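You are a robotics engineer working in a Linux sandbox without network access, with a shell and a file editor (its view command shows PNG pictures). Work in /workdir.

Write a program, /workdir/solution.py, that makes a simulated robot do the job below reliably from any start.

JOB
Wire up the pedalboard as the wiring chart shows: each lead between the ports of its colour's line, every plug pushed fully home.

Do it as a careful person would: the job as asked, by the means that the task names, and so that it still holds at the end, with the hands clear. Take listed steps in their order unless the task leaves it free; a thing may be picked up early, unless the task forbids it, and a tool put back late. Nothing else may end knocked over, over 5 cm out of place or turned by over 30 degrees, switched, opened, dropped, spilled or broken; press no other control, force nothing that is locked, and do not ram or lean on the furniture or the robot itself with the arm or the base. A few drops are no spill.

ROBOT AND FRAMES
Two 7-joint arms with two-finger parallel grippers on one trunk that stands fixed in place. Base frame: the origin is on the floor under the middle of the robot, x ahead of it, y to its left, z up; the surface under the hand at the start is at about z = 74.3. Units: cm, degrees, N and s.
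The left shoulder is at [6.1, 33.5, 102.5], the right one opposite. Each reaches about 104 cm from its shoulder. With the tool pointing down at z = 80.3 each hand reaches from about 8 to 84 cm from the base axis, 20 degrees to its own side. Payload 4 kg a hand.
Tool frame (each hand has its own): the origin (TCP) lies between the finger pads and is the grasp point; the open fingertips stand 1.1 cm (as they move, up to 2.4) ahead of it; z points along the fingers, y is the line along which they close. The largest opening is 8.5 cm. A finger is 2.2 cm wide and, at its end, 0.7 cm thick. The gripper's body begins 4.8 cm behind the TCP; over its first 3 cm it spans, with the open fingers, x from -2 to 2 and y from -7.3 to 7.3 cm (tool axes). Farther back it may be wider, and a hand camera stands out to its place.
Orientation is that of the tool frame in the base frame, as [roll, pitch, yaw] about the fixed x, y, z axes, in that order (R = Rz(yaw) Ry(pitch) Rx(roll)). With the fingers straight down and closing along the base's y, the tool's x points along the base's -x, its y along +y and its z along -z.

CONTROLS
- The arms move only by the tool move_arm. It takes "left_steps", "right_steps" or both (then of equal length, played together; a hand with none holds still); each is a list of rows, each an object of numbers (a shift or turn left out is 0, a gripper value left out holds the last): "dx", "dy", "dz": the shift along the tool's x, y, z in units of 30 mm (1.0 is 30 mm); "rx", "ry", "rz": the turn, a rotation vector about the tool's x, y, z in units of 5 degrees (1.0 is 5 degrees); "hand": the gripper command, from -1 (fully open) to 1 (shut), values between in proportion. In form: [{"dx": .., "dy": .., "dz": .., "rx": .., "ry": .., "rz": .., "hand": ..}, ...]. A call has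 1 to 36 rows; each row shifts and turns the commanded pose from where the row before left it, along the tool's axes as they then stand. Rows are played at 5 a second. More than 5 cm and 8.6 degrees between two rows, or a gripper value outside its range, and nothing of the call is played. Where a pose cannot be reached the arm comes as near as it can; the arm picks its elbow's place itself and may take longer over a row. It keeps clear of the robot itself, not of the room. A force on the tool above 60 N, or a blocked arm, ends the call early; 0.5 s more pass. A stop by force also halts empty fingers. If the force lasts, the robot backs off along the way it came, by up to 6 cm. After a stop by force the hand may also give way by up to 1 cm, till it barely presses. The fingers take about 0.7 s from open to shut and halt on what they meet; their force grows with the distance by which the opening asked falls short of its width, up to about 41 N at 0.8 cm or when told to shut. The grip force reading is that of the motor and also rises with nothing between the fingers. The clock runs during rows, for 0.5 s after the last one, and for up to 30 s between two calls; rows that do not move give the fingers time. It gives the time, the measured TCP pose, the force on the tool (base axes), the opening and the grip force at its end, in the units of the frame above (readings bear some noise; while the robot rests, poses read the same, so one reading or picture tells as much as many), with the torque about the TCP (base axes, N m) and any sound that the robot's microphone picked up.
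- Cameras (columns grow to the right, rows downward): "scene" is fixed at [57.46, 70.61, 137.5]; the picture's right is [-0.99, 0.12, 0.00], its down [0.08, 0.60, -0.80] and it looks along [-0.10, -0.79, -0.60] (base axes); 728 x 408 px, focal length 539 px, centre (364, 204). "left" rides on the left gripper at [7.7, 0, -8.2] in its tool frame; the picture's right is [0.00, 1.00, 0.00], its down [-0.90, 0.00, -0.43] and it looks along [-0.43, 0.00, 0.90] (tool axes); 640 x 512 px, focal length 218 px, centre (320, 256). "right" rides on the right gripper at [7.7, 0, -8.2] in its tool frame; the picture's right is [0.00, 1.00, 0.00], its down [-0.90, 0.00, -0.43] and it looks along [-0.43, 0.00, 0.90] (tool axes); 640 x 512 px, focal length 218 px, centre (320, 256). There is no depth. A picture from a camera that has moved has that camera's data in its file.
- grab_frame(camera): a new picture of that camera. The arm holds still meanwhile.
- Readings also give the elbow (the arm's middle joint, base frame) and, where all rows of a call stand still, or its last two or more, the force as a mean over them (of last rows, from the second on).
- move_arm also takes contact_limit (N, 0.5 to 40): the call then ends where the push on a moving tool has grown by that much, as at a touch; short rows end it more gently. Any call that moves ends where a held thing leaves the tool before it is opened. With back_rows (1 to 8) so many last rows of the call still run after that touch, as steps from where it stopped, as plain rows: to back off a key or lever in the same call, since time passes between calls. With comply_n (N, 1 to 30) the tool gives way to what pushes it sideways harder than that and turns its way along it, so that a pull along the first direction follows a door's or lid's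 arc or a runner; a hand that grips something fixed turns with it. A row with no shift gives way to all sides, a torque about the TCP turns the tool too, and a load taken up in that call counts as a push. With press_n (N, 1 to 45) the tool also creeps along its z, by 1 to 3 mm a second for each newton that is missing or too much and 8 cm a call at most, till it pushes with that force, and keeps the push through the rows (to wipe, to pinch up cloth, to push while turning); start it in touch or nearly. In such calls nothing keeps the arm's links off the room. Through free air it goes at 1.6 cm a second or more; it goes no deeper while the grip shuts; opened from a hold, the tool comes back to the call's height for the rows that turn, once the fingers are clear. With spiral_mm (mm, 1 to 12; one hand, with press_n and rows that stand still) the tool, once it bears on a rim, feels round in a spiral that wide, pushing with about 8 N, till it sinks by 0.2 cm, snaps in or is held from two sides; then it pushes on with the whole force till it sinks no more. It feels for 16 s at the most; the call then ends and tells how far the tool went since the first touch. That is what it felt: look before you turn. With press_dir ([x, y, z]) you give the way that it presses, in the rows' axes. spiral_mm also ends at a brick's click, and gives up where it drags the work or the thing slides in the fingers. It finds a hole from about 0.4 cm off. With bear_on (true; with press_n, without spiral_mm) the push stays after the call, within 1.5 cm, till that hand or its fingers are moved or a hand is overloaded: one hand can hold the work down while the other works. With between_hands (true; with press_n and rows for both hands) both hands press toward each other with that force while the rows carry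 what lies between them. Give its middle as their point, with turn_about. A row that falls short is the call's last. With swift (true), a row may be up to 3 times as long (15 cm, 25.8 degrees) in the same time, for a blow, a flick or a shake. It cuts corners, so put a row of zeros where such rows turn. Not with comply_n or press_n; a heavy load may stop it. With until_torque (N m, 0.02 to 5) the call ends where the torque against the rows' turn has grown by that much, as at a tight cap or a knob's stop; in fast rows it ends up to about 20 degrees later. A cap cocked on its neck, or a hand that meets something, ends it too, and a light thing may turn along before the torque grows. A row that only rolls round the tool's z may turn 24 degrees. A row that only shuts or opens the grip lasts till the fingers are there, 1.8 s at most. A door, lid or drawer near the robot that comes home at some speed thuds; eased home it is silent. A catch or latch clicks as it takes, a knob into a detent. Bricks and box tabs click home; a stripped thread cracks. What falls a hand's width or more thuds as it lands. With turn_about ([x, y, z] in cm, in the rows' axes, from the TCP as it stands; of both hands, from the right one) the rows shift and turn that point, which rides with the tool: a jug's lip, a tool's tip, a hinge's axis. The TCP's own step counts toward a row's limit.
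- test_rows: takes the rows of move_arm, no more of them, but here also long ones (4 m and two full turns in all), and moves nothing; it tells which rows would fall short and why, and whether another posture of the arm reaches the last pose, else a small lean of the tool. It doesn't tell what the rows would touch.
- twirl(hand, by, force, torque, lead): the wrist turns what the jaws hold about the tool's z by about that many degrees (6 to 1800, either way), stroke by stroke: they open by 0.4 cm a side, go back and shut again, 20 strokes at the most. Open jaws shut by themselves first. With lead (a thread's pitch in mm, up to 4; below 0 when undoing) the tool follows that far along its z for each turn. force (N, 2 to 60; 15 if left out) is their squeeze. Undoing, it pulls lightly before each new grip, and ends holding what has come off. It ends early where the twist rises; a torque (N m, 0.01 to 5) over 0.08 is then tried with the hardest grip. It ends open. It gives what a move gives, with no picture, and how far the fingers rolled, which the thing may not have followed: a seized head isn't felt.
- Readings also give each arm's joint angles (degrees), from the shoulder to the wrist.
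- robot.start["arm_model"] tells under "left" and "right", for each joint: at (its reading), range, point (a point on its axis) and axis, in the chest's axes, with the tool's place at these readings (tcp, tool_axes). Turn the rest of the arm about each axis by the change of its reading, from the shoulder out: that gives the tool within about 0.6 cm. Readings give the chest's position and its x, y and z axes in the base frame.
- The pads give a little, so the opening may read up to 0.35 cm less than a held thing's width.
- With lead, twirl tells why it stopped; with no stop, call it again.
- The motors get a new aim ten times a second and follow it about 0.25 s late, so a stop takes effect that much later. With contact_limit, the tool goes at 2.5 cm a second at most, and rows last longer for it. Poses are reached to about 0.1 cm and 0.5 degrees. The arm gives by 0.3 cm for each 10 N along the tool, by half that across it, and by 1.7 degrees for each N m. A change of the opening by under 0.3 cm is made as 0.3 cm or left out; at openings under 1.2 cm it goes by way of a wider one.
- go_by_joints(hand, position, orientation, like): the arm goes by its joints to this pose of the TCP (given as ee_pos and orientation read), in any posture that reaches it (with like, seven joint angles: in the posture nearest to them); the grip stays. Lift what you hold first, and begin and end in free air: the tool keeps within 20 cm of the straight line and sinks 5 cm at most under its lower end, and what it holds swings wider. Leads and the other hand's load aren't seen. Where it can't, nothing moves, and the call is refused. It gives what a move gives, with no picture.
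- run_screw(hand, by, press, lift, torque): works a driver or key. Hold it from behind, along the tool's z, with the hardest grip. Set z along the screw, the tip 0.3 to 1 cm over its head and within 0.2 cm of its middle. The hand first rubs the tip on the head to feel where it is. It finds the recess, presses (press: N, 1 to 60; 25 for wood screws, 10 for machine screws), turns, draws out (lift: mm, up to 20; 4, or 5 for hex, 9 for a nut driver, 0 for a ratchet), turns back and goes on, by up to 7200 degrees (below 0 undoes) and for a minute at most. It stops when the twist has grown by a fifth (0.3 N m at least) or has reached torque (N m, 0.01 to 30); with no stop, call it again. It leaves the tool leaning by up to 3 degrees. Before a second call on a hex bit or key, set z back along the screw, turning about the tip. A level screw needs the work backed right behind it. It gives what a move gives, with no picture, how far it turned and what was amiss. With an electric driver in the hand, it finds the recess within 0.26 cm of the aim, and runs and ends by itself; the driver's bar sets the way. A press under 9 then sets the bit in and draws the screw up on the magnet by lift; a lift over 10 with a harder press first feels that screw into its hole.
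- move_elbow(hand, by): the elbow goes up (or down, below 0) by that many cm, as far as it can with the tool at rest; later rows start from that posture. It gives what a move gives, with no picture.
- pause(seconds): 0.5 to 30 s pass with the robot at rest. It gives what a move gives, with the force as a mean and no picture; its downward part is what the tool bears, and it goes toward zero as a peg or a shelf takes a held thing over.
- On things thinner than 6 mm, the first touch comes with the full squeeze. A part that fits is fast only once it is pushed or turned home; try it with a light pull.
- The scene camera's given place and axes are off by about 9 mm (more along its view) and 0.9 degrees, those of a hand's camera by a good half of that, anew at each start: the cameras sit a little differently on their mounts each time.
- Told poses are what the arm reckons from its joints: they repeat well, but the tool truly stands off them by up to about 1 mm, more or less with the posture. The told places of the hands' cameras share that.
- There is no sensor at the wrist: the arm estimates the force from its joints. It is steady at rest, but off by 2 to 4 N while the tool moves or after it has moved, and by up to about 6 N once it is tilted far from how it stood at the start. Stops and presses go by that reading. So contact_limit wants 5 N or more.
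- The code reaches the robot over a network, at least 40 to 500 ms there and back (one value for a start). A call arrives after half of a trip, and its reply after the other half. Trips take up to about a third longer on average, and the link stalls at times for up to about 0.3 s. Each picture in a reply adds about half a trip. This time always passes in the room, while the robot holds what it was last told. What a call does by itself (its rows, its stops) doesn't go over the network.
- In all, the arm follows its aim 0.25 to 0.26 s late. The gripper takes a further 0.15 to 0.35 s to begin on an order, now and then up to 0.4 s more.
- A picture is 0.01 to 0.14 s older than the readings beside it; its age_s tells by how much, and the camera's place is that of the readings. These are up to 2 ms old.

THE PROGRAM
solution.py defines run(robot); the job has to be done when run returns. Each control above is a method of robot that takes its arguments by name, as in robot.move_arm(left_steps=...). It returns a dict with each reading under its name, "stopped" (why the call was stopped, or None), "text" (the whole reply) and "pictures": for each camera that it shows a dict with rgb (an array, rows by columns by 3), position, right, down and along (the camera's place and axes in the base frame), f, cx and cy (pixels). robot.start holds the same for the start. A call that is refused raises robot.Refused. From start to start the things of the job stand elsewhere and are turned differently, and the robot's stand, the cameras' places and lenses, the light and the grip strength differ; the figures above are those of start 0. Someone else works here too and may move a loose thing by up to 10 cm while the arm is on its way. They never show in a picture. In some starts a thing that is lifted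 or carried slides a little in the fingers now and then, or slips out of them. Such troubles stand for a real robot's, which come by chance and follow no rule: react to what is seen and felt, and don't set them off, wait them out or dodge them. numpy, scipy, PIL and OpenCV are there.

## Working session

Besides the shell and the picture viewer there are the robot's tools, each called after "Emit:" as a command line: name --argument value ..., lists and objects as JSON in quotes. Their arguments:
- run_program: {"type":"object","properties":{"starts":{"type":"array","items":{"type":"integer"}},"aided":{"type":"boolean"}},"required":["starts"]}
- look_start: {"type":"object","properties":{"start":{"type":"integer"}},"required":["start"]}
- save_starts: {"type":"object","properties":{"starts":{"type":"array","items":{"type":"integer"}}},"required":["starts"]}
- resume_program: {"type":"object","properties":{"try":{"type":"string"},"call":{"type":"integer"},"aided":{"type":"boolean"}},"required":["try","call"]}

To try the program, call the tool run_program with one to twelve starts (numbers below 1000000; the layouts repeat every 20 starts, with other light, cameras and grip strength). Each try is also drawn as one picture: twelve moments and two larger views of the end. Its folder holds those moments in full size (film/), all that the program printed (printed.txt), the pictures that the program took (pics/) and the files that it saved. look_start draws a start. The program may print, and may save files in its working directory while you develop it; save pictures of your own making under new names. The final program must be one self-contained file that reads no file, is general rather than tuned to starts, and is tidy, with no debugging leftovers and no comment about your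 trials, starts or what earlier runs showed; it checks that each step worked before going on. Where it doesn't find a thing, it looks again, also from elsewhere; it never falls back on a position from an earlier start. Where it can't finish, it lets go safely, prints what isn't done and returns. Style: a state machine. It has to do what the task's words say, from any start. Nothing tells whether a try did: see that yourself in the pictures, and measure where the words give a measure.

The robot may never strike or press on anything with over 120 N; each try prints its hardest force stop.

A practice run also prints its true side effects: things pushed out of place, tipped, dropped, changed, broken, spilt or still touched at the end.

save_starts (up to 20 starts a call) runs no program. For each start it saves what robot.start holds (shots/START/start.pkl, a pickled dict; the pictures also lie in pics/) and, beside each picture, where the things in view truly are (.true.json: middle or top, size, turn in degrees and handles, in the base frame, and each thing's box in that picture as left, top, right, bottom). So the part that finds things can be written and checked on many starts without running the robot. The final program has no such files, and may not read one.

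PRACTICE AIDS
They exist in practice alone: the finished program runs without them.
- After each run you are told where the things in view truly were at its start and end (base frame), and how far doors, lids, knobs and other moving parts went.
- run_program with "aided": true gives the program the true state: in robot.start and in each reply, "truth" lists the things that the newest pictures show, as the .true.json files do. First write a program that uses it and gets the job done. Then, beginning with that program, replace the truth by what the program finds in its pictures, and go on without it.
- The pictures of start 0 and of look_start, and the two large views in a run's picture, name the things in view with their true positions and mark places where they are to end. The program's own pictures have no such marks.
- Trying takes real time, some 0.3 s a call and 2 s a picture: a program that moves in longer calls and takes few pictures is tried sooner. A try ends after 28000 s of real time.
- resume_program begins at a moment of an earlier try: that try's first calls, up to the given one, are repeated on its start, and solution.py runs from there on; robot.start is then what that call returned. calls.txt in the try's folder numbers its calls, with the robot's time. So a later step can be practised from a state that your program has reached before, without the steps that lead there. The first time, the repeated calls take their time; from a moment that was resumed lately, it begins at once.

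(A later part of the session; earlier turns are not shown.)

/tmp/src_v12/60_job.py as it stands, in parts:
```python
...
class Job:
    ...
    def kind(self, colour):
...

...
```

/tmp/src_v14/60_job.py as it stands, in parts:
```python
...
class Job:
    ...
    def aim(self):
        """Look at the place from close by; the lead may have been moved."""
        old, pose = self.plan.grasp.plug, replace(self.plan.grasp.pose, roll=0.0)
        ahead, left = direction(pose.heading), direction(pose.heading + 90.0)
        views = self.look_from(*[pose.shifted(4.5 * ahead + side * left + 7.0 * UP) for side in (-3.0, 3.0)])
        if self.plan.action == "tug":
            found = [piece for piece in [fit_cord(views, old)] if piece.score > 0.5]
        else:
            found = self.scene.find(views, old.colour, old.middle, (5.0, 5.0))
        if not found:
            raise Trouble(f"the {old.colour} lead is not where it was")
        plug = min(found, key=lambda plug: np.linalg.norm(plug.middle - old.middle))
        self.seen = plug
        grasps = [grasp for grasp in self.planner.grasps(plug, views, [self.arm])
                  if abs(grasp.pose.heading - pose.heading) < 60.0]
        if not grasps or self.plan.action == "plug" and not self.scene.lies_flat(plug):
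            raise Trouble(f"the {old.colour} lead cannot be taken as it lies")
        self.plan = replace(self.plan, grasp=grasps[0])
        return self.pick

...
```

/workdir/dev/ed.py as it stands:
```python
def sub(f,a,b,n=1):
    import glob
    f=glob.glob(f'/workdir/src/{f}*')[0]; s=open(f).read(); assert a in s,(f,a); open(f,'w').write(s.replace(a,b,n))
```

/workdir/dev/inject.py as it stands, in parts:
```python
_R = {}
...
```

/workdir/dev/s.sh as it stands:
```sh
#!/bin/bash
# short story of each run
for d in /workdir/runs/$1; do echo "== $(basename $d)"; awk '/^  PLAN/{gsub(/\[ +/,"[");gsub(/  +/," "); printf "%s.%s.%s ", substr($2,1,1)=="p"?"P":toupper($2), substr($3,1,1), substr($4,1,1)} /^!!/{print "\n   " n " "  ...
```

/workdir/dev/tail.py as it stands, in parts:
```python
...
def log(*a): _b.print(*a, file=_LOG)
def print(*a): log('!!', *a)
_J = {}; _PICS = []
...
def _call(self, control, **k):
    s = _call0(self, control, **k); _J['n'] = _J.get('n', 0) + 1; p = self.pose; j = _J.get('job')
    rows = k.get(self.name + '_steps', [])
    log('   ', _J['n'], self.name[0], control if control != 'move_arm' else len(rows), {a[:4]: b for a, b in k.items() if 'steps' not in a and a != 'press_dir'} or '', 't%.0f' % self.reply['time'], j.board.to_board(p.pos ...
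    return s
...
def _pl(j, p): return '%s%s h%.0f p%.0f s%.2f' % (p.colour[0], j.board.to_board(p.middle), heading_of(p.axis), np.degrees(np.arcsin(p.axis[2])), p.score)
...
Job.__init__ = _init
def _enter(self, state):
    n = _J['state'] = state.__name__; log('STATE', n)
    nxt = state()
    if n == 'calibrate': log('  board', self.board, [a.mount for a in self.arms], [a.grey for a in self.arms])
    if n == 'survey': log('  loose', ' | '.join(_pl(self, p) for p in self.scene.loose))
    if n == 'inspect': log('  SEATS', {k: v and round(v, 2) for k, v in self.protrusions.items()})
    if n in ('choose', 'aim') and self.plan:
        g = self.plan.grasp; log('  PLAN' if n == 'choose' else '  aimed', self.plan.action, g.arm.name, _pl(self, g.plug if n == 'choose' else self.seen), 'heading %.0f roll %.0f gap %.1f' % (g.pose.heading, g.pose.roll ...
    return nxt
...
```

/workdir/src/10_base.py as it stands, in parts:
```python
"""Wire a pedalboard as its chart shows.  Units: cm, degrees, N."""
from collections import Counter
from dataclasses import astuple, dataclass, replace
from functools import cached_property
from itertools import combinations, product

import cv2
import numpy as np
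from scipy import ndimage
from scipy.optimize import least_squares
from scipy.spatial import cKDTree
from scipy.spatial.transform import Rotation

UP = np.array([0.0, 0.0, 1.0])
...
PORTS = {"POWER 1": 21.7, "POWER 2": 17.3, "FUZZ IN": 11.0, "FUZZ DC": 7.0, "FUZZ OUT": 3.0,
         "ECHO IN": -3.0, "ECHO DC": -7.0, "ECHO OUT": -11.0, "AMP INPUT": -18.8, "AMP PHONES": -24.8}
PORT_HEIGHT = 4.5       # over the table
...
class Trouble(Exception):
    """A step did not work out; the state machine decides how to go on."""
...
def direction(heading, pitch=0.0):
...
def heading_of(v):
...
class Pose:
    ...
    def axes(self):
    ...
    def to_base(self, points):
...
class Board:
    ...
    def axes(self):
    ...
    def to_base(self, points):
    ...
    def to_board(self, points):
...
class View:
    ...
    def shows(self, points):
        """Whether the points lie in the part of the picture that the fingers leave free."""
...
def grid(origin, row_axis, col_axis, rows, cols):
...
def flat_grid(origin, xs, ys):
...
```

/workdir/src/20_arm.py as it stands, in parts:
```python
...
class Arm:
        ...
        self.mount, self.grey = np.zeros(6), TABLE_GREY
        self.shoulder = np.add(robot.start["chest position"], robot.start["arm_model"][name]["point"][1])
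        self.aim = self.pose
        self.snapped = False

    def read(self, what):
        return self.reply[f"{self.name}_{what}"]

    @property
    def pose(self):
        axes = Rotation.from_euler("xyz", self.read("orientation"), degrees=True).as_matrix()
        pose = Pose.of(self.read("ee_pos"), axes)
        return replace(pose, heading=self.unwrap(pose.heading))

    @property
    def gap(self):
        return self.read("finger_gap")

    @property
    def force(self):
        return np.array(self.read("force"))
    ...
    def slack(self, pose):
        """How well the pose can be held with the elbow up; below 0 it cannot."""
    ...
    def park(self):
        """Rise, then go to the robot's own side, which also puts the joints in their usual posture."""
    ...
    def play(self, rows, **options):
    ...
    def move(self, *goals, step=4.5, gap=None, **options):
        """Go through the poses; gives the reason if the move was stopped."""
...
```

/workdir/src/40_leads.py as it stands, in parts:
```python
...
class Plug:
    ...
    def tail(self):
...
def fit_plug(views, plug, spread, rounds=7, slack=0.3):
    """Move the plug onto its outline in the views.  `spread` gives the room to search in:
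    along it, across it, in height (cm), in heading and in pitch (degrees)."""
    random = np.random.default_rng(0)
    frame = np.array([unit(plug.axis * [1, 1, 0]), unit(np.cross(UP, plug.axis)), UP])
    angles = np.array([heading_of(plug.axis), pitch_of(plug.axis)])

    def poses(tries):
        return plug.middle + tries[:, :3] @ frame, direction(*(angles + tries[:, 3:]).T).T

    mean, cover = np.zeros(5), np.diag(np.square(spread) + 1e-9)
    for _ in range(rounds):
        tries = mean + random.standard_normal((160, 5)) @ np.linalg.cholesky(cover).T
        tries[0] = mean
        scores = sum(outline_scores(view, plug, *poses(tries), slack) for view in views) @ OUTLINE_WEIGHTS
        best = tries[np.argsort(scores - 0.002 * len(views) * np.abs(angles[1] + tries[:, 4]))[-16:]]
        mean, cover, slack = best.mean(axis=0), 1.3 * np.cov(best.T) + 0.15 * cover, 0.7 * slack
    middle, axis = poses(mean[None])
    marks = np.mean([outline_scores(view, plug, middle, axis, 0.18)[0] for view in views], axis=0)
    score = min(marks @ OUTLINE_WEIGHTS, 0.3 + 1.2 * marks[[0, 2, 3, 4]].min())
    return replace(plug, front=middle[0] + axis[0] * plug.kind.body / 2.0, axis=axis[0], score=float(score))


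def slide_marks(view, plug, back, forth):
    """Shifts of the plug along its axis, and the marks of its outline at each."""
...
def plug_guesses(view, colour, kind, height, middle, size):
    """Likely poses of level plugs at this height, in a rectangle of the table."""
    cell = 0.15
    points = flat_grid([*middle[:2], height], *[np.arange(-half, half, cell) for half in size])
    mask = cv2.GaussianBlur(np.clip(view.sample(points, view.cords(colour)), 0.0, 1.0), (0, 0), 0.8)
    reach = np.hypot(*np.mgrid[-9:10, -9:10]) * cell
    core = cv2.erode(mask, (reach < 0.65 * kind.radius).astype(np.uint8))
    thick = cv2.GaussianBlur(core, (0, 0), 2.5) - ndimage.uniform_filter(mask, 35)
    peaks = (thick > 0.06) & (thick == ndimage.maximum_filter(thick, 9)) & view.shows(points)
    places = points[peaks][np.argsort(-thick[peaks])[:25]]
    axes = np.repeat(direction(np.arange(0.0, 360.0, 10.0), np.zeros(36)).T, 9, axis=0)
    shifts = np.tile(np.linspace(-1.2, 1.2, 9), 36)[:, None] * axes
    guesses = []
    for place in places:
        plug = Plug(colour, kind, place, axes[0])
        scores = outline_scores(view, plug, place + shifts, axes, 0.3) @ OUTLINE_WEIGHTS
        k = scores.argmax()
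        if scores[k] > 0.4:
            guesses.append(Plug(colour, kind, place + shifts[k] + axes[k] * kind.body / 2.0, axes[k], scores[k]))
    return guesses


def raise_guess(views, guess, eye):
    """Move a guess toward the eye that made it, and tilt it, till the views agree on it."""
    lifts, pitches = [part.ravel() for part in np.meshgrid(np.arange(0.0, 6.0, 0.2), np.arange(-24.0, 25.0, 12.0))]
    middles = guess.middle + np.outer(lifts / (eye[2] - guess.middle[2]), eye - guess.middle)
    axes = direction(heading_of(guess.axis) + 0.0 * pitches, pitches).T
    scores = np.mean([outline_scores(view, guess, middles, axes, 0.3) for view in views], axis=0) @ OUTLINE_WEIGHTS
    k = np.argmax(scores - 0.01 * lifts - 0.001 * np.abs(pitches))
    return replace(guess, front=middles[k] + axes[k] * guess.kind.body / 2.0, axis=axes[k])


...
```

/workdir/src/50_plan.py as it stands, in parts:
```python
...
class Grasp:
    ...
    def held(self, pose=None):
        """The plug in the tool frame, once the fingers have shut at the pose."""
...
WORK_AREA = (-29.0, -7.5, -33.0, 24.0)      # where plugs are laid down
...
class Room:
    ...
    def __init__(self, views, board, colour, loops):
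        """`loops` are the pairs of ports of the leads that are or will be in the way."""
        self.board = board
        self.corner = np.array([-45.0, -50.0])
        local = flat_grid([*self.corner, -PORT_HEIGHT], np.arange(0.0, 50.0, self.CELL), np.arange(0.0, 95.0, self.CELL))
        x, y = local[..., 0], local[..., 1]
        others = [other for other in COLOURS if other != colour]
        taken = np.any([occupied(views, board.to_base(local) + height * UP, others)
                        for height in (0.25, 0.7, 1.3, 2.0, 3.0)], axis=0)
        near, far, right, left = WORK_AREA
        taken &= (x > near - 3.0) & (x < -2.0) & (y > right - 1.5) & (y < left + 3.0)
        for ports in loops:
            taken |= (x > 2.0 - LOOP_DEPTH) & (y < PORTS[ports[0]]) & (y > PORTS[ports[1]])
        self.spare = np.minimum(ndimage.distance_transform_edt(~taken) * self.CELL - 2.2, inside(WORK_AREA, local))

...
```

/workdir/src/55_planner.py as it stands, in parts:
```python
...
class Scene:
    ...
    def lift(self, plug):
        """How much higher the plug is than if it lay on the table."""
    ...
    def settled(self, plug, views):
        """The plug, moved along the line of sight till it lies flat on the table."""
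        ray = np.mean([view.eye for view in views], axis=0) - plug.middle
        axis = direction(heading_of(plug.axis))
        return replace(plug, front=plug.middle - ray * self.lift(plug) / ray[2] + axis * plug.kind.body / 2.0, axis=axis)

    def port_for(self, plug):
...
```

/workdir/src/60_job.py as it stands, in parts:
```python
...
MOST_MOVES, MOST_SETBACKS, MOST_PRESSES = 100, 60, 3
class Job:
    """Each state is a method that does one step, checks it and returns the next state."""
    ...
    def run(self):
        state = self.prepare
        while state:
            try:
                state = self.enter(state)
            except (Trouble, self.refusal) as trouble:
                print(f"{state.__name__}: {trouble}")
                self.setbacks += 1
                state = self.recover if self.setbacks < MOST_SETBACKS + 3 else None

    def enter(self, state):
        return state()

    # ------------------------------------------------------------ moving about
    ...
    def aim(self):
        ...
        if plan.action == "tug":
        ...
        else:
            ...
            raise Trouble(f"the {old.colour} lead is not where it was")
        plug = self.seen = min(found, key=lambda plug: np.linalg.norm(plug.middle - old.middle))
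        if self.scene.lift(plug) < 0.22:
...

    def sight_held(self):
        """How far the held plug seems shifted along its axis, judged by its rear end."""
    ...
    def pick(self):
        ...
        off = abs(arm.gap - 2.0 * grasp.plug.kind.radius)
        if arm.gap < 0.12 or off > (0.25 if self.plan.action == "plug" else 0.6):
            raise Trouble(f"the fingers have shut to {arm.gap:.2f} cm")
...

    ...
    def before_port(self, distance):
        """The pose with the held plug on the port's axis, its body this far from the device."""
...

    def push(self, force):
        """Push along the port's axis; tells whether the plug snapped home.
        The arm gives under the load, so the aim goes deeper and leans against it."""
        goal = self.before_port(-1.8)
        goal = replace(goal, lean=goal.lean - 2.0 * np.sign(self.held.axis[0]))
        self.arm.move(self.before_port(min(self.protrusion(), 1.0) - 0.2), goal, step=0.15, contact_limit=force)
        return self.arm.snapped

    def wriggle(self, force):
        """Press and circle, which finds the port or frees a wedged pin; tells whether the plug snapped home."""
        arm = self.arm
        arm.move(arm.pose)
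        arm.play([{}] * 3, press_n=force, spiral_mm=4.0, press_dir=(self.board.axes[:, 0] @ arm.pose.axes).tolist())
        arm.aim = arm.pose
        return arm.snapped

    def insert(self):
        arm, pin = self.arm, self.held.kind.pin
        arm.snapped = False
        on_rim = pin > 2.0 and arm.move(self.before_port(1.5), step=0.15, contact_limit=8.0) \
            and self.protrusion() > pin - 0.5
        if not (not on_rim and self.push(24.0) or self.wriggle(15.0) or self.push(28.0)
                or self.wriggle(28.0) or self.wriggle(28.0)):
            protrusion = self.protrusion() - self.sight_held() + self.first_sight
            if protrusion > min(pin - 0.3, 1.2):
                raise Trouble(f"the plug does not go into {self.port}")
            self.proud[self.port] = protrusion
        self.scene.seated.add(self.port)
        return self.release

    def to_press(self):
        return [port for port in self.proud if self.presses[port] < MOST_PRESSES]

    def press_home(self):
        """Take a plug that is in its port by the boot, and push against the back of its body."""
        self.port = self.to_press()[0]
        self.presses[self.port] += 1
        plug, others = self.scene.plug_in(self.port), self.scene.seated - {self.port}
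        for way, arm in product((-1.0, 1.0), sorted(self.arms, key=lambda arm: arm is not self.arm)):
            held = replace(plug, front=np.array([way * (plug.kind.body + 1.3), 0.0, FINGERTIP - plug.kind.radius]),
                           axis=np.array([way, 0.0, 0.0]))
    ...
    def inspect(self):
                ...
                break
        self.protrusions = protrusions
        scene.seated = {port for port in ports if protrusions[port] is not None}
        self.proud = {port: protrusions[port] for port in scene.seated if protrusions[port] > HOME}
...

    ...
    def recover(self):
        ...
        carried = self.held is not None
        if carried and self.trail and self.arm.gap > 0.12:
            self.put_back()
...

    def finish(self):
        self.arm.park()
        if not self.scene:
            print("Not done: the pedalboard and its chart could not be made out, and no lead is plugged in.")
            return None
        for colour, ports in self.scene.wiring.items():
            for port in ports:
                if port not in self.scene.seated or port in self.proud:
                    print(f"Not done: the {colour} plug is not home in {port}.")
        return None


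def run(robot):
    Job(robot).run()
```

```bash
cd /workdir; cp -r src /tmp/src_v15; cat > /tmp/e.py <<'EOF'
exec(open('/workdir/dev/ed.py').read())
sub('10','''"""Wire a pedalboard as its chart shows.  Units: cm, degrees, N."""
''','''"""Wire a pedalboard as its chart shows.  Units: cm, degrees, N.

The job is a state machine (class Job, at the end):

    prepare -> find_board -> calibrate -> read_chart -> survey -> choose -> aim -> pick
    pick -> carry -> line_up -> insert -> release -> survey     a plug goes into its port
    pick -> lay_down -> release -> survey                       a plug is moved to where it can be taken well
    survey -> inspect -> finish -> report                       no port is left free
    release or inspect -> press_home -> inspect                 a plug is in its port, but not home

A step that fails its check leads to recover, which lets go safely and looks at the table anew.
"""
''')
sub('60','''                state = self.enter(state)
            except (Trouble, self.refusal) as trouble:
                print(f"{state.__name__}: {trouble}")
                self.setbacks += 1
                state = self.recover if self.setbacks < MOST_SETBACKS + 3 else None

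    def enter(self, state):
        return state()
''','''                state = state()
            except (Trouble, self.refusal) as trouble:
                print(f"Setback in {state.__name__}: {trouble}")
                self.setbacks += 1
                state = self.recover if self.setbacks < MOST_SETBACKS + 3 else self.report
''')
sub('60','plug = self.seen = min(','plug = min(')
sub('60','''        self.protrusions = protrusions
''','')
s=open('/workdir/src/60_job.py').read()
a=s.index('    def finish(self):'); b=s.index('def run(robot):')
s=s[:a]+'''    def finish(self):
        self.arm.park()
        return self.report

    def report(self):
        if not self.scene:
            print("Not done: the pedalboard or its chart could not be made out, and no lead is plugged in.")
            return None
        lacking = [f"the {colour} plug is not home in {port}" for colour, ports in self.scene.wiring.items()
                   for port in ports if port not in self.scene.seated or port in self.proud]
        print(f"Not done: {'; '.join(lacking)}." if lacking else "Done: every plug is home in its port.")
        return None


'''+s[b:]
open('/workdir/src/60_job.py','w').write(s)
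t=open('/workdir/dev/tail.py').read()
a=t.index('def _enter'); b=t.index('_sh0 =')
t=t[:a]+'''_pi0 = protrusion_in
def protrusion_in(views, plug):
    r = _pi0(views, plug); j = _J['job']
    _J.setdefault('seats', {})[min(PORTS, key=lambda p: np.linalg.norm(j.board.port(p) - plug.front))] = r
    return r
def _wrap(n):
    f = getattr(Job, n)
    def state(self):
        _J['state'] = n; log('STATE', n)
        nxt = f(self)
        if n == 'calibrate': log('  board', self.board, [a.mount for a in self.arms], [a.grey for a in self.arms])
        if n == 'survey': log('  loose', ' | '.join(_pl(self, p) for p in self.scene.loose))
        if n == 'inspect': log('  SEATS', {k: v and round(v, 2) for k, v in _J['seats'].items()})
        if n in ('choose', 'aim') and self.plan:
            g = self.plan.grasp; log('  PLAN' if n == 'choose' else '  aimed', self.plan.action, g.arm.name, _pl(self, g.plug), 'heading %.0f roll %.0f gap %.1f' % (g.pose.heading, g.pose.roll, g.gap), '->', self.plan.port, self.plan.target and (self.board.to_board(self.plan.target.pos), round(self.plan.target.heading)))
        return nxt
    state.__name__ = n; setattr(Job, n, state)
for _n in 'prepare find_board calibrate read_chart survey choose aim pick lay_down release carry line_up insert press_home inspect recover finish'.split(): _wrap(_n)
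'''+t[b:]
open('/workdir/dev/tail.py','w').write(t)
EOF
python /tmp/e.py; cat src/*.py > /tmp/f.py; awk 'length>120{print NR": "length": "$0}' /tmp/f.py; python -m pyflakes /tmp/f.py; python - <<'EOF'
import ast,re,collections
s=open('/tmp/f.py').read(); t=ast.parse(s)
names=[n.name for n in ast.walk(t) if isinstance(n,(ast.FunctionDef,ast.ClassDef))]+[x.id for n in t.body if isinstance(n,ast.Assign) for tt in n.targets for x in ast.walk(tt) if isinstance(x,ast.Name)]+[a.asname or a.name for n in t.body if isinstance(n,(ast.Import,ast.ImportFrom)) for a in n.names]
used=collections.Counter([n.id for n in ast.walk(t) if isinstance(n,ast.Name) and isinstance(n.ctx,ast.Load)]+[n.attr for n in ast.walk(t) if isinstance(n,ast.Attribute) and isinstance(n.ctx,ast.Load)])
print([n for n in names if not used[n]])
print({n.attr for n in ast.walk(t) if isinstance(n,ast.Attribute) and isinstance(n.ctx,ast.Store)}-set(used))
for f in ast.walk(t):
    if isinstance(f,ast.FunctionDef):
        st={n.id for n in ast.walk(f) if isinstance(n,ast.Name) and isinstance(n.ctx,ast.Store)}|{a.arg for a in f.args.args}
        ld={n.id for n in ast.walk(f) if isinstance(n,ast.Name) and isinstance(n.ctx,ast.Load)}
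        if st-ld-{'_','self'}: print(f.name,st-ld-{'_','self'})
EOF
```

```text
493: 122:     strips = [grid(dot, -up, along, scale * np.linspace(2.4, 3.6, 9), scale * np.linspace(-1.2, 1.2, 25)) for dot in dots]
842: 121:         local = flat_grid([*self.corner, -PORT_HEIGHT], np.arange(0.0, 50.0, self.CELL), np.arange(0.0, 95.0, self.CELL))
982: 121:         return replace(plug, front=plug.middle - ray * self.lift(plug) / ray[2] + axis * plug.kind.body / 2.0, axis=axis)
1051: 123:             options = [grasp for grasp in options if grasp.arm.slack(grasp.pose) > slack and -45.0 < grasp.pose.lean < 25.0
1328: 126:         shifts, marks = slide_marks(view, replace(held, front=pose.to_base(held.front), axis=pose.axes @ held.axis), 1.5, 1.5)
['__init__', '__init__', '__init__', '__init__', '__init__', '__init__']
set()
__init__ {'far'}
python3.13: No module named pyflakes
```

```bash
cd /workdir; cat > /tmp/e.py <<'EOF'
exec(open('/workdir/dev/ed.py').read())
sub('35','''    strips = [grid(dot, -up, along, scale * np.linspace(2.4, 3.6, 9), scale * np.linspace(-1.2, 1.2, 25)) for dot in dots]
''','''    below, beside = scale * np.linspace(2.4, 3.6, 9), scale * np.linspace(-1.2, 1.2, 25)
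    strips = [grid(dot, -up, along, below, beside) for dot in dots]
''')
sub('50','''        local = flat_grid([*self.corner, -PORT_HEIGHT], np.arange(0.0, 50.0, self.CELL), np.arange(0.0, 95.0, self.CELL))
''','''        local = flat_grid([*self.corner, -PORT_HEIGHT], *[np.arange(0.0, size, self.CELL) for size in (50.0, 95.0)])
''')
sub('50','''        near, far, right, left = WORK_AREA
        taken &=''','''        near, _, right, left = WORK_AREA
        taken &=''')
sub('55','''        axis = direction(heading_of(plug.axis))
        return replace(plug, front=plug.middle - ray * self.lift(plug) / ray[2] + axis * plug.kind.body / 2.0, axis=axis)
''','''        return plug.placed(plug.middle - ray * self.lift(plug) / ray[2], direction(heading_of(plug.axis)))
''')
sub('40','''    @property
    def middle(self):
''','''    def placed(self, middle, axis):
        return replace(self, front=middle + axis * self.kind.body / 2.0, axis=axis)

    @property
    def middle(self):
''')
sub('40','''    return replace(plug, front=middle[0] + axis[0] * plug.kind.body / 2.0, axis=axis[0], score=float(score))
''','''    return replace(plug.placed(middle[0], axis[0]), score=float(score))
''')
sub('40','''            guesses.append(Plug(colour, kind, place + shifts[k] + axes[k] * kind.body / 2.0, axes[k], scores[k]))
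''','''            guesses.append(replace(plug.placed(place + shifts[k], axes[k]), score=scores[k]))
''')
sub('40','''    return replace(guess, front=middles[k] + axes[k] * guess.kind.body / 2.0, axis=axes[k])
''','''    return guess.placed(middles[k], axes[k])
''')
sub('55','''            options = [grasp for grasp in options if grasp.arm.slack(grasp.pose) > slack and -45.0 < grasp.pose.lean < 25.0
''','''            options = [grasp for grasp in options
                       if grasp.arm.slack(grasp.pose) > slack and -45.0 < grasp.pose.lean < 25.0
''')
sub('60','''        shifts, marks = slide_marks(view, replace(held, front=pose.to_base(held.front), axis=pose.axes @ held.axis), 1.5, 1.5)
''','''        plug = replace(held, front=pose.to_base(held.front), axis=pose.axes @ held.axis)
        shifts, marks = slide_marks(view, plug, 1.5, 1.5)
''')
sub('20','''    @property
    def force(self):
        return np.array(self.read("force"))
''','''    @property
    def empty(self):
        """Whether the fingers have shut on nothing."""
        return self.gap < 0.12
''')
sub('60','if arm.gap < 0.12 or off','if arm.empty or off')
sub('60','self.trail and self.arm.gap > 0.12:','self.trail and not self.arm.empty:')
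s=open('/workdir/src/60_job.py').read()
a=s.index('    def push(self, force):'); b=s.index('    def to_press(self):')
s=s[:a]+'''    def push(self, force):
        """Push along the port's axis.  The arm gives under the load, so the aim goes deeper and leans against it."""
        goal = self.before_port(-1.8)
        goal = replace(goal, lean=goal.lean - 2.0 * np.sign(self.held.axis[0]))
        self.arm.move(self.before_port(min(self.protrusion(), 1.0) - 0.2), goal, step=0.15, contact_limit=force)

    def wriggle(self, force):
        """Press and circle, which finds the port or frees a wedged pin."""
        arm = self.arm
        arm.move(arm.pose)
        arm.play([{}] * 3, press_n=force, spiral_mm=4.0, press_dir=(self.board.axes[:, 0] @ arm.pose.axes).tolist())
        arm.aim = arm.pose

    def drive_home(self, *efforts):
        """Make the efforts, each a way of pushing and its force, till the plug snaps home; tells whether it did."""
        self.arm.snapped = False
        for effort, force in efforts:
            if self.arm.empty:
                raise Trouble(f"the {self.held.colour} plug has left the fingers")
            effort(force)
            if self.arm.snapped:
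                return True
        return False

    def insert(self):
        pin = self.held.kind.pin
        efforts = [(self.push, 24.0), (self.wriggle, 15.0), (self.push, 28.0), *[(self.wriggle, 28.0)] * 2]
        if pin > 2.0:       # a long pin goes in lightly at first; if it meets the rim, it has to feel for the port
            touched = self.arm.move(self.before_port(1.5), step=0.15, contact_limit=8.0)
            if touched and self.protrusion() > pin - 0.5:
                efforts = efforts[1:]
        if not self.drive_home(*efforts):
            protrusion = self.protrusion() - self.sight_held() + self.first_sight
            if protrusion > min(pin - 0.3, 1.2):
                raise Trouble(f"the {self.held.colour} plug does not go into {self.port}")
            self.proud[self.port] = protrusion
        self.scene.seated.add(self.port)
        return self.release

'''+s[b:]
open('/workdir/src/60_job.py','w').write(s)
sub('60','''        arm.snapped = False
        if not self.push(32.0):
            self.wriggle(28.0)
''','''        self.drive_home((self.push, 32.0), (self.wriggle, 28.0))
''')
t=open('/workdir/dev/tail.py').read().replace("np.round(self.force, 1)","np.round(self.read('force'), 1)"); open('/workdir/dev/tail.py','w').write(t)
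EOF
python /tmp/e.py; cat src/*.py | awk 'length>120{print NR": "length": "$0}'; grep -n "\.force" src/*.py
cat >> dev/inject.py <<'EOF'
_dh0 = Job.drive_home
def drive_home(self, *efforts):
    if _J['state'] == 'insert' and _R['r'].random() < 0.2:
        log('!! INJECTED weak push'); return _dh0(self, (self.push, 9.0))
    return _dh0(self, *efforts)
Job.drive_home = drive_home
EOF
dev/mk.sh dev/inject.py
```

```text
(no output)
```

Emit:
run_program --starts '[7002,7003,7006,7015,7011,7014]' --aided true

```text
start 7002: the program ran to its end; ended at 1306 s after 675 calls; force stops 0; side effects: none; picture: runs/027_start7002/film.png
truly, at the start (base frame, cm): yellow patch lead middle [42.4, 11.9, 74.3]; yellow plug middle [44.3, 32.2, 74.6], turned 3.0 degrees; yellow plug middle [40.9, -8.5, 74.6], turned 16.0 degrees; green patch lead middle [57.5, 13.7, 74.3]; green plug middle [58.6, 34.1, 74.6], turned 8.0 degrees; green plug middle [56.5, -6.7, 74.6], turned 4.0 degrees; red power lead middle [54.1, 7.4, 74.3]; red plug middle [53.5, 29.8, 74.6], turned 74.0 degrees; red plug middle [55.0, -14.9, 74.6], turned 13.0 degrees; white power lead middle [66.3, 14.6, 74.3]; white plug middle [66.9, 37.0, 74.6], turned 12.0 degrees; white plug middle [65.9, -7.8, 74.6], turned 6.0 degrees; blue duster middle [63.4, -48.1, 76.4], its own corners [[67.3, -46.2, 74.4], [60.9, -38.4, 74.4], [69.6, -47.8, 76.7], [59.6, -59.9, 74.4]], 22% lying open
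truly, at the end (base frame, cm): yellow patch lead middle [58.1, 15.8, 76.5]; yellow plug middle [69.1, 17.0, 78.5], turned 92.0 degrees; yellow plug middle [69.1, 11.0, 78.5], turned 74.0 degrees; green patch lead middle [57.6, -1.3, 76.5]; green plug middle [69.1, 3.0, 78.5], turned 92.0 degrees; green plug middle [69.1, -4.8, 78.5], turned -7.0 degrees; red power lead middle [57.3, 29.2, 76.3]; red plug middle [68.6, 35.7, 78.5], turned 89.0 degrees; red plug middle [68.6, 21.0, 78.5], turned 89.0 degrees; white power lead middle [58.3, 18.9, 76.3]; white plug middle [68.6, 31.3, 78.5], turned 91.0 degrees; white plug middle [68.6, 7.0, 78.5], turned 90.0 degrees; cleaner bottle middle [48.5, -68.4, 79.4], turned -90.0 degrees; polish bottle middle [57.0, -68.4, 79.4], turned -90.0 degrees; blue duster middle [63.4, -48.1, 76.4], its own corners [[67.3, -46.2, 74.4], [60.9, -38.4, 74.4], [69.6, -47.8, 76.7], [59.6, -59.9, 74.4]], 22% lying open; fret oil bottle middle [65.5, -68.4, 79.4], turned -90.0 degrees
seated 8 moves 28 setbacks 10 t 1305.9

start 7003: the program ran to its end; ended at 1046 s after 579 calls; force stops 0; side effects: none; picture: runs/027_start7003/film.png
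truly, at the start (base frame, cm): yellow patch lead middle [36.9, 2.9, 74.3]; yellow plug middle [38.1, 23.2, 74.6], turned 4.0 degrees; yellow plug middle [36.0, -17.5, 74.6], turned 17.0 degrees; green patch lead middle [52.1, -3.2, 74.5]; green plug middle [47.9, 16.8, 74.6], turned -170.0 degrees; green plug middle [56.6, -23.1, 74.6], turned 18.0 degrees; red power lead middle [41.5, 6.9, 74.3]; red plug middle [42.5, 29.2, 74.6], turned 70.0 degrees; red plug middle [40.7, -15.5, 74.6], turned 9.0 degrees; white power lead middle [53.8, -0.7, 74.3]; white plug middle [55.2, 21.6, 74.6], turned 10.0 degrees; white plug middle [52.7, -23.0, 74.6], turned 2.0 degrees; wiring chart middle [81.4, 2.0, 91.1], turned -91.0 degrees; blue duster middle [53.4, -58.1, 76.4], its own corners [[57.3, -56.2, 74.4], [50.9, -48.4, 74.4], [59.6, -57.8, 76.7], [49.6, -69.9, 74.4]], 22% lying open
truly, at the end (base frame, cm): yellow patch lead middle [47.7, 4.8, 76.7]; yellow plug middle [59.1, 7.0, 78.5], turned 111.0 degrees; yellow plug middle [59.1, 1.0, 78.5], turned -81.0 degrees; green patch lead middle [47.6, -10.3, 76.7]; green plug middle [59.1, -7.0, 78.5], turned 91.0 degrees; green plug middle [59.1, -14.8, 78.5], turned -71.0 degrees; red power lead middle [47.3, 18.5, 76.1]; red plug middle [58.6, 25.7, 78.5], turned -93.0 degrees; red plug middle [58.6, 11.0, 78.5], turned -56.0 degrees; white power lead middle [48.4, 9.4, 76.1]; white plug middle [58.6, 21.3, 78.5], turned 90.0 degrees; white plug middle [58.6, -3.0, 78.5], turned 4.0 degrees; blue duster middle [53.4, -58.1, 76.4], its own corners [[57.3, -56.2, 74.4], [50.9, -48.4, 74.4], [59.6, -57.8, 76.7], [49.6, -69.9, 74.4]], 22% lying open; cleaner bottle middle [38.5, -78.4, 79.4], turned -90.0 degrees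; fret oil bottle middle [55.5, -78.4, 79.4], turned -90.0 degrees
seated 8 moves 22 setbacks 8 t 1046.4

start 7006: the program ran to its end; ended at 1791 s after 986 calls; force stops 0; side effects: none; picture: runs/027_start7006/film.png
truly, at the start (base frame, cm): yellow patch lead middle [37.4, 11.1, 74.3]; yellow plug middle [35.9, 31.5, 74.6], turned 12.0 degrees; yellow plug middle [39.3, -9.2, 74.6], turned 25.0 degrees; green patch lead middle [61.4, 2.7, 74.3]; green plug middle [60.8, 23.1, 74.6], turned 13.0 degrees; green plug middle [62.1, -17.6, 74.6], turned 9.0 degrees; red power lead middle [42.8, 6.7, 74.3]; red plug middle [41.9, 29.0, 74.6], turned 75.0 degrees; red plug middle [44.1, -15.6, 74.6], turned 14.0 degrees; white power lead middle [58.5, 11.0, 74.3]; white plug middle [59.4, 33.3, 74.6], turned 11.0 degrees; white plug middle [57.9, -11.4, 74.6], turned 6.0 degrees; blue duster middle [58.3, -53.1, 76.4], its own corners [[62.3, -51.2, 74.4], [55.9, -43.4, 74.4], [64.6, -52.8, 76.7], [54.5, -64.9, 74.4]], 22% lying open
truly, at the end (base frame, cm): yellow patch lead middle [52.7, 9.8, 76.7]; yellow plug middle [64.1, 12.0, 78.5], turned 110.0 degrees; yellow plug middle [64.1, 6.0, 78.5], turned 34.0 degrees; green patch lead middle [52.7, -6.5, 77.4]; green plug middle [64.1, -2.0, 78.5], turned -90.0 degrees; green plug middle [64.1, -9.8, 78.5], turned -161.0 degrees; red power lead middle [52.3, 23.4, 76.1]; red plug middle [63.6, 30.7, 78.5], turned 160.0 degrees; red plug middle [63.6, 16.0, 78.5], turned -86.0 degrees; white power lead middle [53.4, 14.6, 76.1]; white plug middle [63.6, 26.3, 78.5], turned -124.0 degrees; white plug middle [63.6, 2.0, 78.5], turned -76.0 degrees; blue duster middle [58.3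, -53.1, 76.4], its own corners [[62.3, -51.2, 74.4], [55.9, -43.4, 74.4], [64.6, -52.8, 76.7], [54.5, -64.9, 74.4]], 22% lying open; polish bottle middle [52.0, -73.4, 79.4], turned -90.0 degrees; fret oil bottle middle [60.5, -73.4, 79.4], turned -90.0 degrees
seated 8 moves 42 setbacks 21 t 1790.7

start 7015: the program ran to its end; ended at 1210 s after 515 calls; force stops 0; side effects: none; picture: runs/027_start7015/film.png
truly, at the start (base frame, cm): yellow patch lead middle [35.0, -14.5, 74.4]; yellow plug middle [39.4, 5.5, 74.7], turned 80.0 degrees; yellow plug middle [31.1, -34.5, 74.6], turned -8.0 degrees; green patch lead middle [47.1, -4.0, 74.5]; green plug middle [46.7, 16.5, 74.6], turned -167.0 degrees; green plug middle [46.9, -24.4, 74.6], turned 2.0 degrees; red power lead middle [38.6, -6.2, 74.3]; red plug middle [38.5, 16.2, 74.6], turned 175.0 degrees; red plug middle [39.1, -28.5, 74.6], turned 10.0 degrees; white power lead middle [49.4, -14.1, 74.3]; white plug middle [44.0, 7.6, 74.6], turned 24.0 degrees; white plug middle [55.0, -35.7, 74.6], turned 23.0 degrees
truly, at the end (base frame, cm): yellow patch lead middle [47.7, -5.3, 76.6]; yellow plug middle [59.1, -3.0, 78.5], turned 91.0 degrees; yellow plug middle [59.1, -9.0, 78.5], turned 89.0 degrees; green patch lead middle [47.6, -20.3, 76.6]; green plug middle [59.1, -17.0, 78.5], turned 92.0 degrees; green plug middle [59.1, -24.8, 78.5], turned -88.0 degrees; red power lead middle [47.2, 8.6, 76.1]; red plug middle [58.6, 1.0, 78.5], turned 89.0 degrees; white power lead middle [48.4, -0.8, 76.1]; white plug middle [58.6, 11.3, 78.5], turned 91.0 degrees; white plug middle [58.6, -13.0, 78.5], turned -28.0 degrees; blue duster middle [53.4, -68.1, 76.4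], its own corners [[57.3, -66.2, 74.4], [50.9, -58.4, 74.4], [59.6, -67.8, 76.7], [49.6, -79.9, 74.4]], 22% lying open; cleaner bottle middle [38.5, -88.4, 79.4], turned -90.0 degrees; polish bottle middle [47.0, -88.4, 79.4], turned -90.0 degrees; fret oil bottle middle [55.5, -88.4, 79.4], turned -90.0 degrees
seated 8 moves 21 setbacks 10 t 1209.4

start 7011: the program ran to its end; ended at 774 s after 368 calls; force stops 0; side effects: none; picture: runs/027_start7011/film.png
truly, at the start (base frame, cm): yellow patch lead middle [35.2, 5.8, 74.3]; yellow plug middle [33.6, 26.1, 74.6], turned 12.0 degrees; yellow plug middle [37.1, -14.5, 74.6], turned 25.0 degrees; green patch lead middle [46.1, 9.2, 74.3]; green plug middle [46.2, 29.6, 74.6], turned 11.0 degrees; green plug middle [46.1, -11.2, 74.6], turned 7.0 degrees; red power lead middle [41.6, 6.7, 74.3]; red plug middle [42.8, 29.1, 74.6], turned 70.0 degrees; red plug middle [40.8, -15.6, 74.6], turned 8.0 degrees; white power lead middle [50.7, 1.7, 74.3]; white plug middle [52.0, 24.1, 74.6], turned 10.0 degrees; white plug middle [49.7, -20.6, 74.6], turned 5.0 degrees
truly, at the end (base frame, cm): yellow patch lead middle [47.7, 9.8, 76.7]; yellow plug middle [59.1, 12.0, 78.5], turned -128.0 degrees; yellow plug middle [59.1, 6.0, 78.5], turned -34.0 degrees; green patch lead middle [47.6, -5.3, 76.6]; green plug middle [59.1, -2.0, 78.5], turned 91.0 degrees; green plug middle [59.1, -9.8, 78.5], turned 85.0 degrees; red power lead middle [47.2, 23.3, 76.3]; red plug middle [58.6, 16.0, 78.5], turned 90.0 degrees; white power lead middle [48.4, 14.5, 76.0]; white plug middle [58.6, 26.3, 78.5], turned 108.0 degrees; white plug middle [58.6, 2.0, 78.4], turned 21.0 degrees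; blue duster middle [53.4, -53.1, 76.4], its own corners [[57.3, -51.2, 74.4], [50.9, -43.4, 74.4], [59.6, -52.8, 76.7], [49.6, -64.9, 74.4]], 22% lying open; cleaner bottle middle [38.5, -73.4, 79.4], turned -90.0 degrees; polish bottle middle [47.0, -73.4, 79.4], turned -90.0 degrees; fret oil bottle middle [55.5, -73.4, 79.4], turned -90.0 degrees
seated 8 moves 14 setbacks 4 t 774.4

start 7014: the program ran to its end; ended at 1633 s after 881 calls; force stops 0; side effects: none; picture: runs/027_start7014/film.png
truly, at the start (base frame, cm): yellow patch lead middle [26.0, -3.0, 74.3]; yellow plug middle [24.2, 17.3, 74.6], turned 13.0 degrees; yellow plug middle [28.2, -23.3, 74.6], turned 26.0 degrees; green patch lead middle [38.2, -2.7, 74.3]; green plug middle [38.7, 17.7, 74.6], turned 10.0 degrees; green plug middle [37.8, -23.0, 74.6], turned 6.0 degrees; red power lead middle [34.2, -1.9, 74.3]; red plug middle [35.3, 20.5, 74.6], turned 70.0 degrees; red plug middle [33.3, -24.3, 74.6], turned 8.0 degrees; white power lead middle [42.7, -6.1, 74.3]; white plug middle [42.0, 16.2, 74.6], turned 16.0 degrees; white plug middle [43.7, -28.5, 74.6], turned 10.0 degrees; wiring chart middle [73.8, -2.2, 91.1], turned -84.0 degrees
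truly, at the end (base frame, cm): yellow patch lead middle [37.7, -0.3, 76.7]; yellow plug middle [49.1, 2.0, 78.5], turned -118.0 degrees; yellow plug middle [49.1, -4.0, 78.5], turned -89.0 degrees; green patch lead middle [37.6, -15.2, 76.6]; green plug middle [49.1, -12.0, 78.5], turned -101.0 degrees; green plug middle [49.1, -19.8, 78.5], turned -76.0 degrees; red power lead middle [37.2, 13.4, 76.0]; red plug middle [48.6, 20.7, 78.5], turned 90.0 degrees; red plug middle [48.6, 6.0, 78.5], turned -24.0 degrees; white power lead middle [38.5, 3.5, 76.3]; white plug middle [48.6, 16.3, 78.5], turned 90.0 degrees; white plug middle [48.6, -8.0, 78.5], turned 91.0 degrees; blue duster middle [43.4, -63.1, 76.4], its own corners [[47.3, -61.2, 74.4], [40.9, -53.4, 74.4], [49.6, -62.8, 76.7], [39.6, -74.9, 74.4]], 22% lying open; polish bottle middle [37.0, -83.4, 79.4], turned -90.0 degrees; fret oil bottle middle [45.5, -83.4, 79.4], turned -90.0 degrees; cleaner bottle middle [28.5, -83.4, 79.4], turned -90.0 degrees
seated 8 moves 34 setbacks 15 t 1632.5
```

```bash
cd /workdir; dev/s.sh '027*' | cut -c1-170
```

```text
== 027_start7002
RELAY.r.w TUG.l.w RELAY.l.g P.r.g P.l.g 
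   137 !! Setback in carry: INJECTED drop green at [ -8.94 -10.92   5.24]
P.l.g 
   155 !! Setback in aim: the green lead cannot be taken as it lies
RELAY.l.g TUG.l.g P.l.g 
   217 !! Setback in carry: INJECTED drop green at [-18.18  -7.88   3.13]
P.l.g 
   243 !! Setback in line_up: INJECTED slide
RELAY.l.g P.l.g P.l.y P.l.y 
   339 !! Setback in carry: INJECTED drop yellow at [-9.06  2.99  5.29]
RELAY.l.y P.l.y 
   387 !! Setback in carry: INJECTED drop yellow at [-11.08   3.01   5.44]
P.l.y 
   405 !! Setback in aim: the yellow lead cannot be taken as it lies
RELAY.l.y P.l.y spiral(450) RELAY.r.w P.l.w 
   495 !! Setback in carry: INJECTED drop white at [-14.86  -8.6    6.18]
TUG.l.w P.l.w P.l.w P.l.r 
   585 !! Setback in carry: INJECTED drop red at [-24.93 -15.93   4.59]
P.l.r P.l.r 
   635 !! Setback in carry: INJECTED drop red at [-11.85  20.24   3.87]
P.l.r 
   675 !! Done: every plug is home in its port.

     SEATS {'-0.06, '-0.05, '-0.02, '-0.02, '-0.06, '-0.06, '0.01, '0.04}
== 027_start7003
RELAY.l.w RELAY.r.g RELAY.r.w P.r.g P.l.g 
   132 !! Setback in line_up: INJECTED slide
P.r.g 
   163 !! Setback in line_up: INJECTED slide
RELAY.l.g P.l.g P.r.y P.l.y P.r.w P.l.w P.r.r 
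   334 !! Setback in carry: INJECTED drop red at [-24.98 -18.82   1.97]
P.r.r P.l.r 
   386 !! Setback in carry: INJECTED drop red at [-10.08  22.14   4.53]
P.l.r 
   415 !! Setback in carry: INJECTED drop red at [-9.06 22.59  3.53]
P.l.r 
   444 !! Setback in carry: INJECTED drop red at [-3.86 21.72  4.99]
RELAY.l.r 
   472 !! Setback in lay_down: INJECTED drop red at [-9.57 21.03  3.86]
RELAY.l.r P.l.r 
   517 !! Setback in line_up: INJECTED slide
TUG.l.r P.l.r 
   579 !! Done: every plug is home in its port.

     SEATS {'-0.03, '-0.03, '-0.02, '-0.02, '-0.08, '0.02, '-0.05, '0.02}
== 027_start7006
RELAY.l.g TUG.l.g RELAY.l.g 
   83 !! Setback in pick: the fingers met something 0.65 cm too high
RELAY.l.w RELAY.r.g 
   120 !! Setback in pick: the fingers met something 0.42 cm too high
TUG.r.g P.r.g 
   156 !! Setback in pick: the fingers met something 0.77 cm too high
P.l.g 
   174 !! Setback in pick: the fingers met something 1.06 cm too high
RELAY.l.g 
   191 !! Setback in pick: the fingers met something 0.62 cm too high
P.l.g 
   211 !! Setback in line_up: INJECTED slide
RELAY.r.g 
   238 !! Setback in pick: the fingers met something 0.56 cm too high
TUG.r.g P.l.g 
   282 !! Setback in carry: INJECTED drop green at [-12.74  -1.43   4.15]
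P.r.g 
   302 !! Setback in aim: the green lead cannot be taken as it lies
RELAY.r.g P.r.g 
   345 !! Setback in carry: INJECTED drop green at [ -6.9  -18.78   5.04]
P.r.g P.r.g P.r.y 
   415 !! Setback in line_up: INJECTED slide
P.l.y 
   449 !! Setback in carry: INJECTED drop yellow at [-24.99 -11.     2.04]
P.r.y P.l.y TUG.l.w 
   520 !! Setback in pick: the fingers have shut to 0.03 cm
TUG.r.w P.r.w P.l.w 
   587 !! Setback in carry: INJECTED drop white at [-4.11 17.3   1.88]
RELAY.l.w P.l.w 
   635 !! Setback in carry: INJECTED drop white at [-4.   17.25  5.03]
TUG.l.w RELAY.l.w P.l.w 
   699 !! Setback in line_up: INJECTED slide
TUG.l.w 
   730 !! Setback in lay_down: INJECTED drop white at [-15.24  13.1   -0.34]
P.l.w P.l.r P.l.r 
   799 !! Setback in line_up: INJECTED slide
P.l.r 
   828 !! Setback in line_up: INJECTED slide
RELAY.l.r P.l.r 
   876 !! Setback in line_up: INJECTED slide
P.l.r 
   908 !! Setback in carry: INJECTED drop red at [-4.03 21.73  4.94]
RELAY.l.r TUG.l.r P.l.r 
   986 !! Done: every plug is home in its port.

     SEATS {'-0.08, '-0.07, '-0.06, '-0.04, '-0.04, '-0.04, '0.02, '0.02}
== 027_start7011
P.r.g spiral(53) P.l.g 
   65 !! Setback in aim: the green lead cannot be taken as it lies
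RELAY.l.g P.l.g P.r.y P.l.y P.r.w P.l.w 
   203 !! Setback in carry: INJECTED drop white at [-4.02 17.3   1.94]
RELAY.l.w P.l.w P.r.r 
   272 !! Setback in line_up: INJECTED slide
P.l.r 
   307 !! Setback in carry: INJECTED drop red at [-24.97  -4.21  13.59]
P.l.r P.l.r 
   368 !! Done: every plug is home in its port.

     SEATS {'-0.05, '-0.02, '-0.02, '-0.02, '-0.04, '-0.0, '-0.0, '0.02}
== 027_start7014
RELAY.r.w 
   49 !! Setback in lay_down: INJECTED drop white at [ -9.53 -27.03  -0.3 ]
P.r.g P.l.g 
   102 !! Setback in carry: INJECTED drop green at [-12.87   8.95   1.84]
P.l.g P.r.y 
   155 !! Setback in carry: INJECTED drop yellow at [-21.79 -20.69   1.45]
P.l.y 
   183 !! Setback in line_up: INJECTED slide
RELAY.l.y P.r.y 
   236 !! Setback in carry: INJECTED drop yellow at [-23.05  -9.91   2.42]
P.r.y P.r.y 
   284 !! Setback in carry: the right arm did not arrive: stopped in row 5 (right hand): the held thing left the tool; the commanded pose is now the measured one
P.l.y P.r.w 
   339 !! Setback in carry: INJECTED drop white at [-23.62 -19.73   1.85]
P.l.w 
   370 !! Setback in carry: INJECTED drop white at [-8.01 -6.98  5.4 ]
RELAY.l.w P.l.w 
   418 !! Setback in carry: INJECTED drop white at [-7.9  -6.96  5.48]
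P.l.w 
   436 !! Setback in aim: the white lead cannot be taken as it lies
TUG.l.w TUG.l.w P.l.w 
   498 !! Setback in carry: INJECTED drop white at [-8.78 16.96  2.26]
TUG.l.w P.r.w 
   547 !! INJECTED weak push
PRESS(552) spiral(558) TUG.r.w RELAY.r.w P.r.w P.r.w P.r.r P.r.r 
   695 !! Setback in carry: INJECTED drop red at [-13.36  20.75   2.37]
P.r.r 
   724 !! Setback in carry: INJECTED drop red at [-5.96 21.65  5.19]
P.l.r 
   755 !! Setback in carry: INJECTED drop red at [-5.95 21.73  5.23]
RELAY.l.r P.l.r 
   803 !! Setback in carry: INJECTED drop red at [-8.88 22.12  3.52]
RELAY.l.r TUG.l.r P.l.r 
   881 !! Done: every plug is home in its port.

     SEATS {'-0.09, '-0.08, '-0.04, '-0.04, '-0.07, '-0.04, '-0.01, '0.04}
== 027_start7015
RELAY.r.w 
   43 !! Setback in pick: the fingers met something 0.70 cm too high
RELAY.r.w P.r.g P.l.g 
   99 !! Setback in aim: the green lead cannot be taken as it lies
RELAY.l.g 
   116 !! Setback in pick: the fingers met something 0.55 cm too high
RELAY.r.g 
   136 !! Setback in lay_down: the right arm did not arrive: stopped in row 3 (right hand): the held thing left the tool; the commanded pose is now the measured one
TUG.l.g P.l.g 
   186 !! Setback in carry: INJECTED drop green at [ -6.91 -10.69   5.05]
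P.r.g 
   217 !! Setback in carry: INJECTED drop green at [-9.91 -8.44  4.14]
P.r.g P.r.y 
   265 !! Setback in line_up: INJECTED slide
P.r.y spiral(300) P.r.y 
   311 !! Setback in aim: the yellow lead cannot be taken as it lies
RELAY.r.y P.r.y P.r.w P.l.w P.r.r 
   420 !! Setback in line_up: INJECTED slide
P.r.r P.l.r 
   475 !! Setback in carry: INJECTED drop red at [-12.78  22.52   4.19]
P.l.r 
   515 !! Done: every plug is home in its port.

     SEATS {'-0.11, '-0.11, '-0.06, '-0.06, '-0.05, '-0.04, '-0.02, '-0.02}
```

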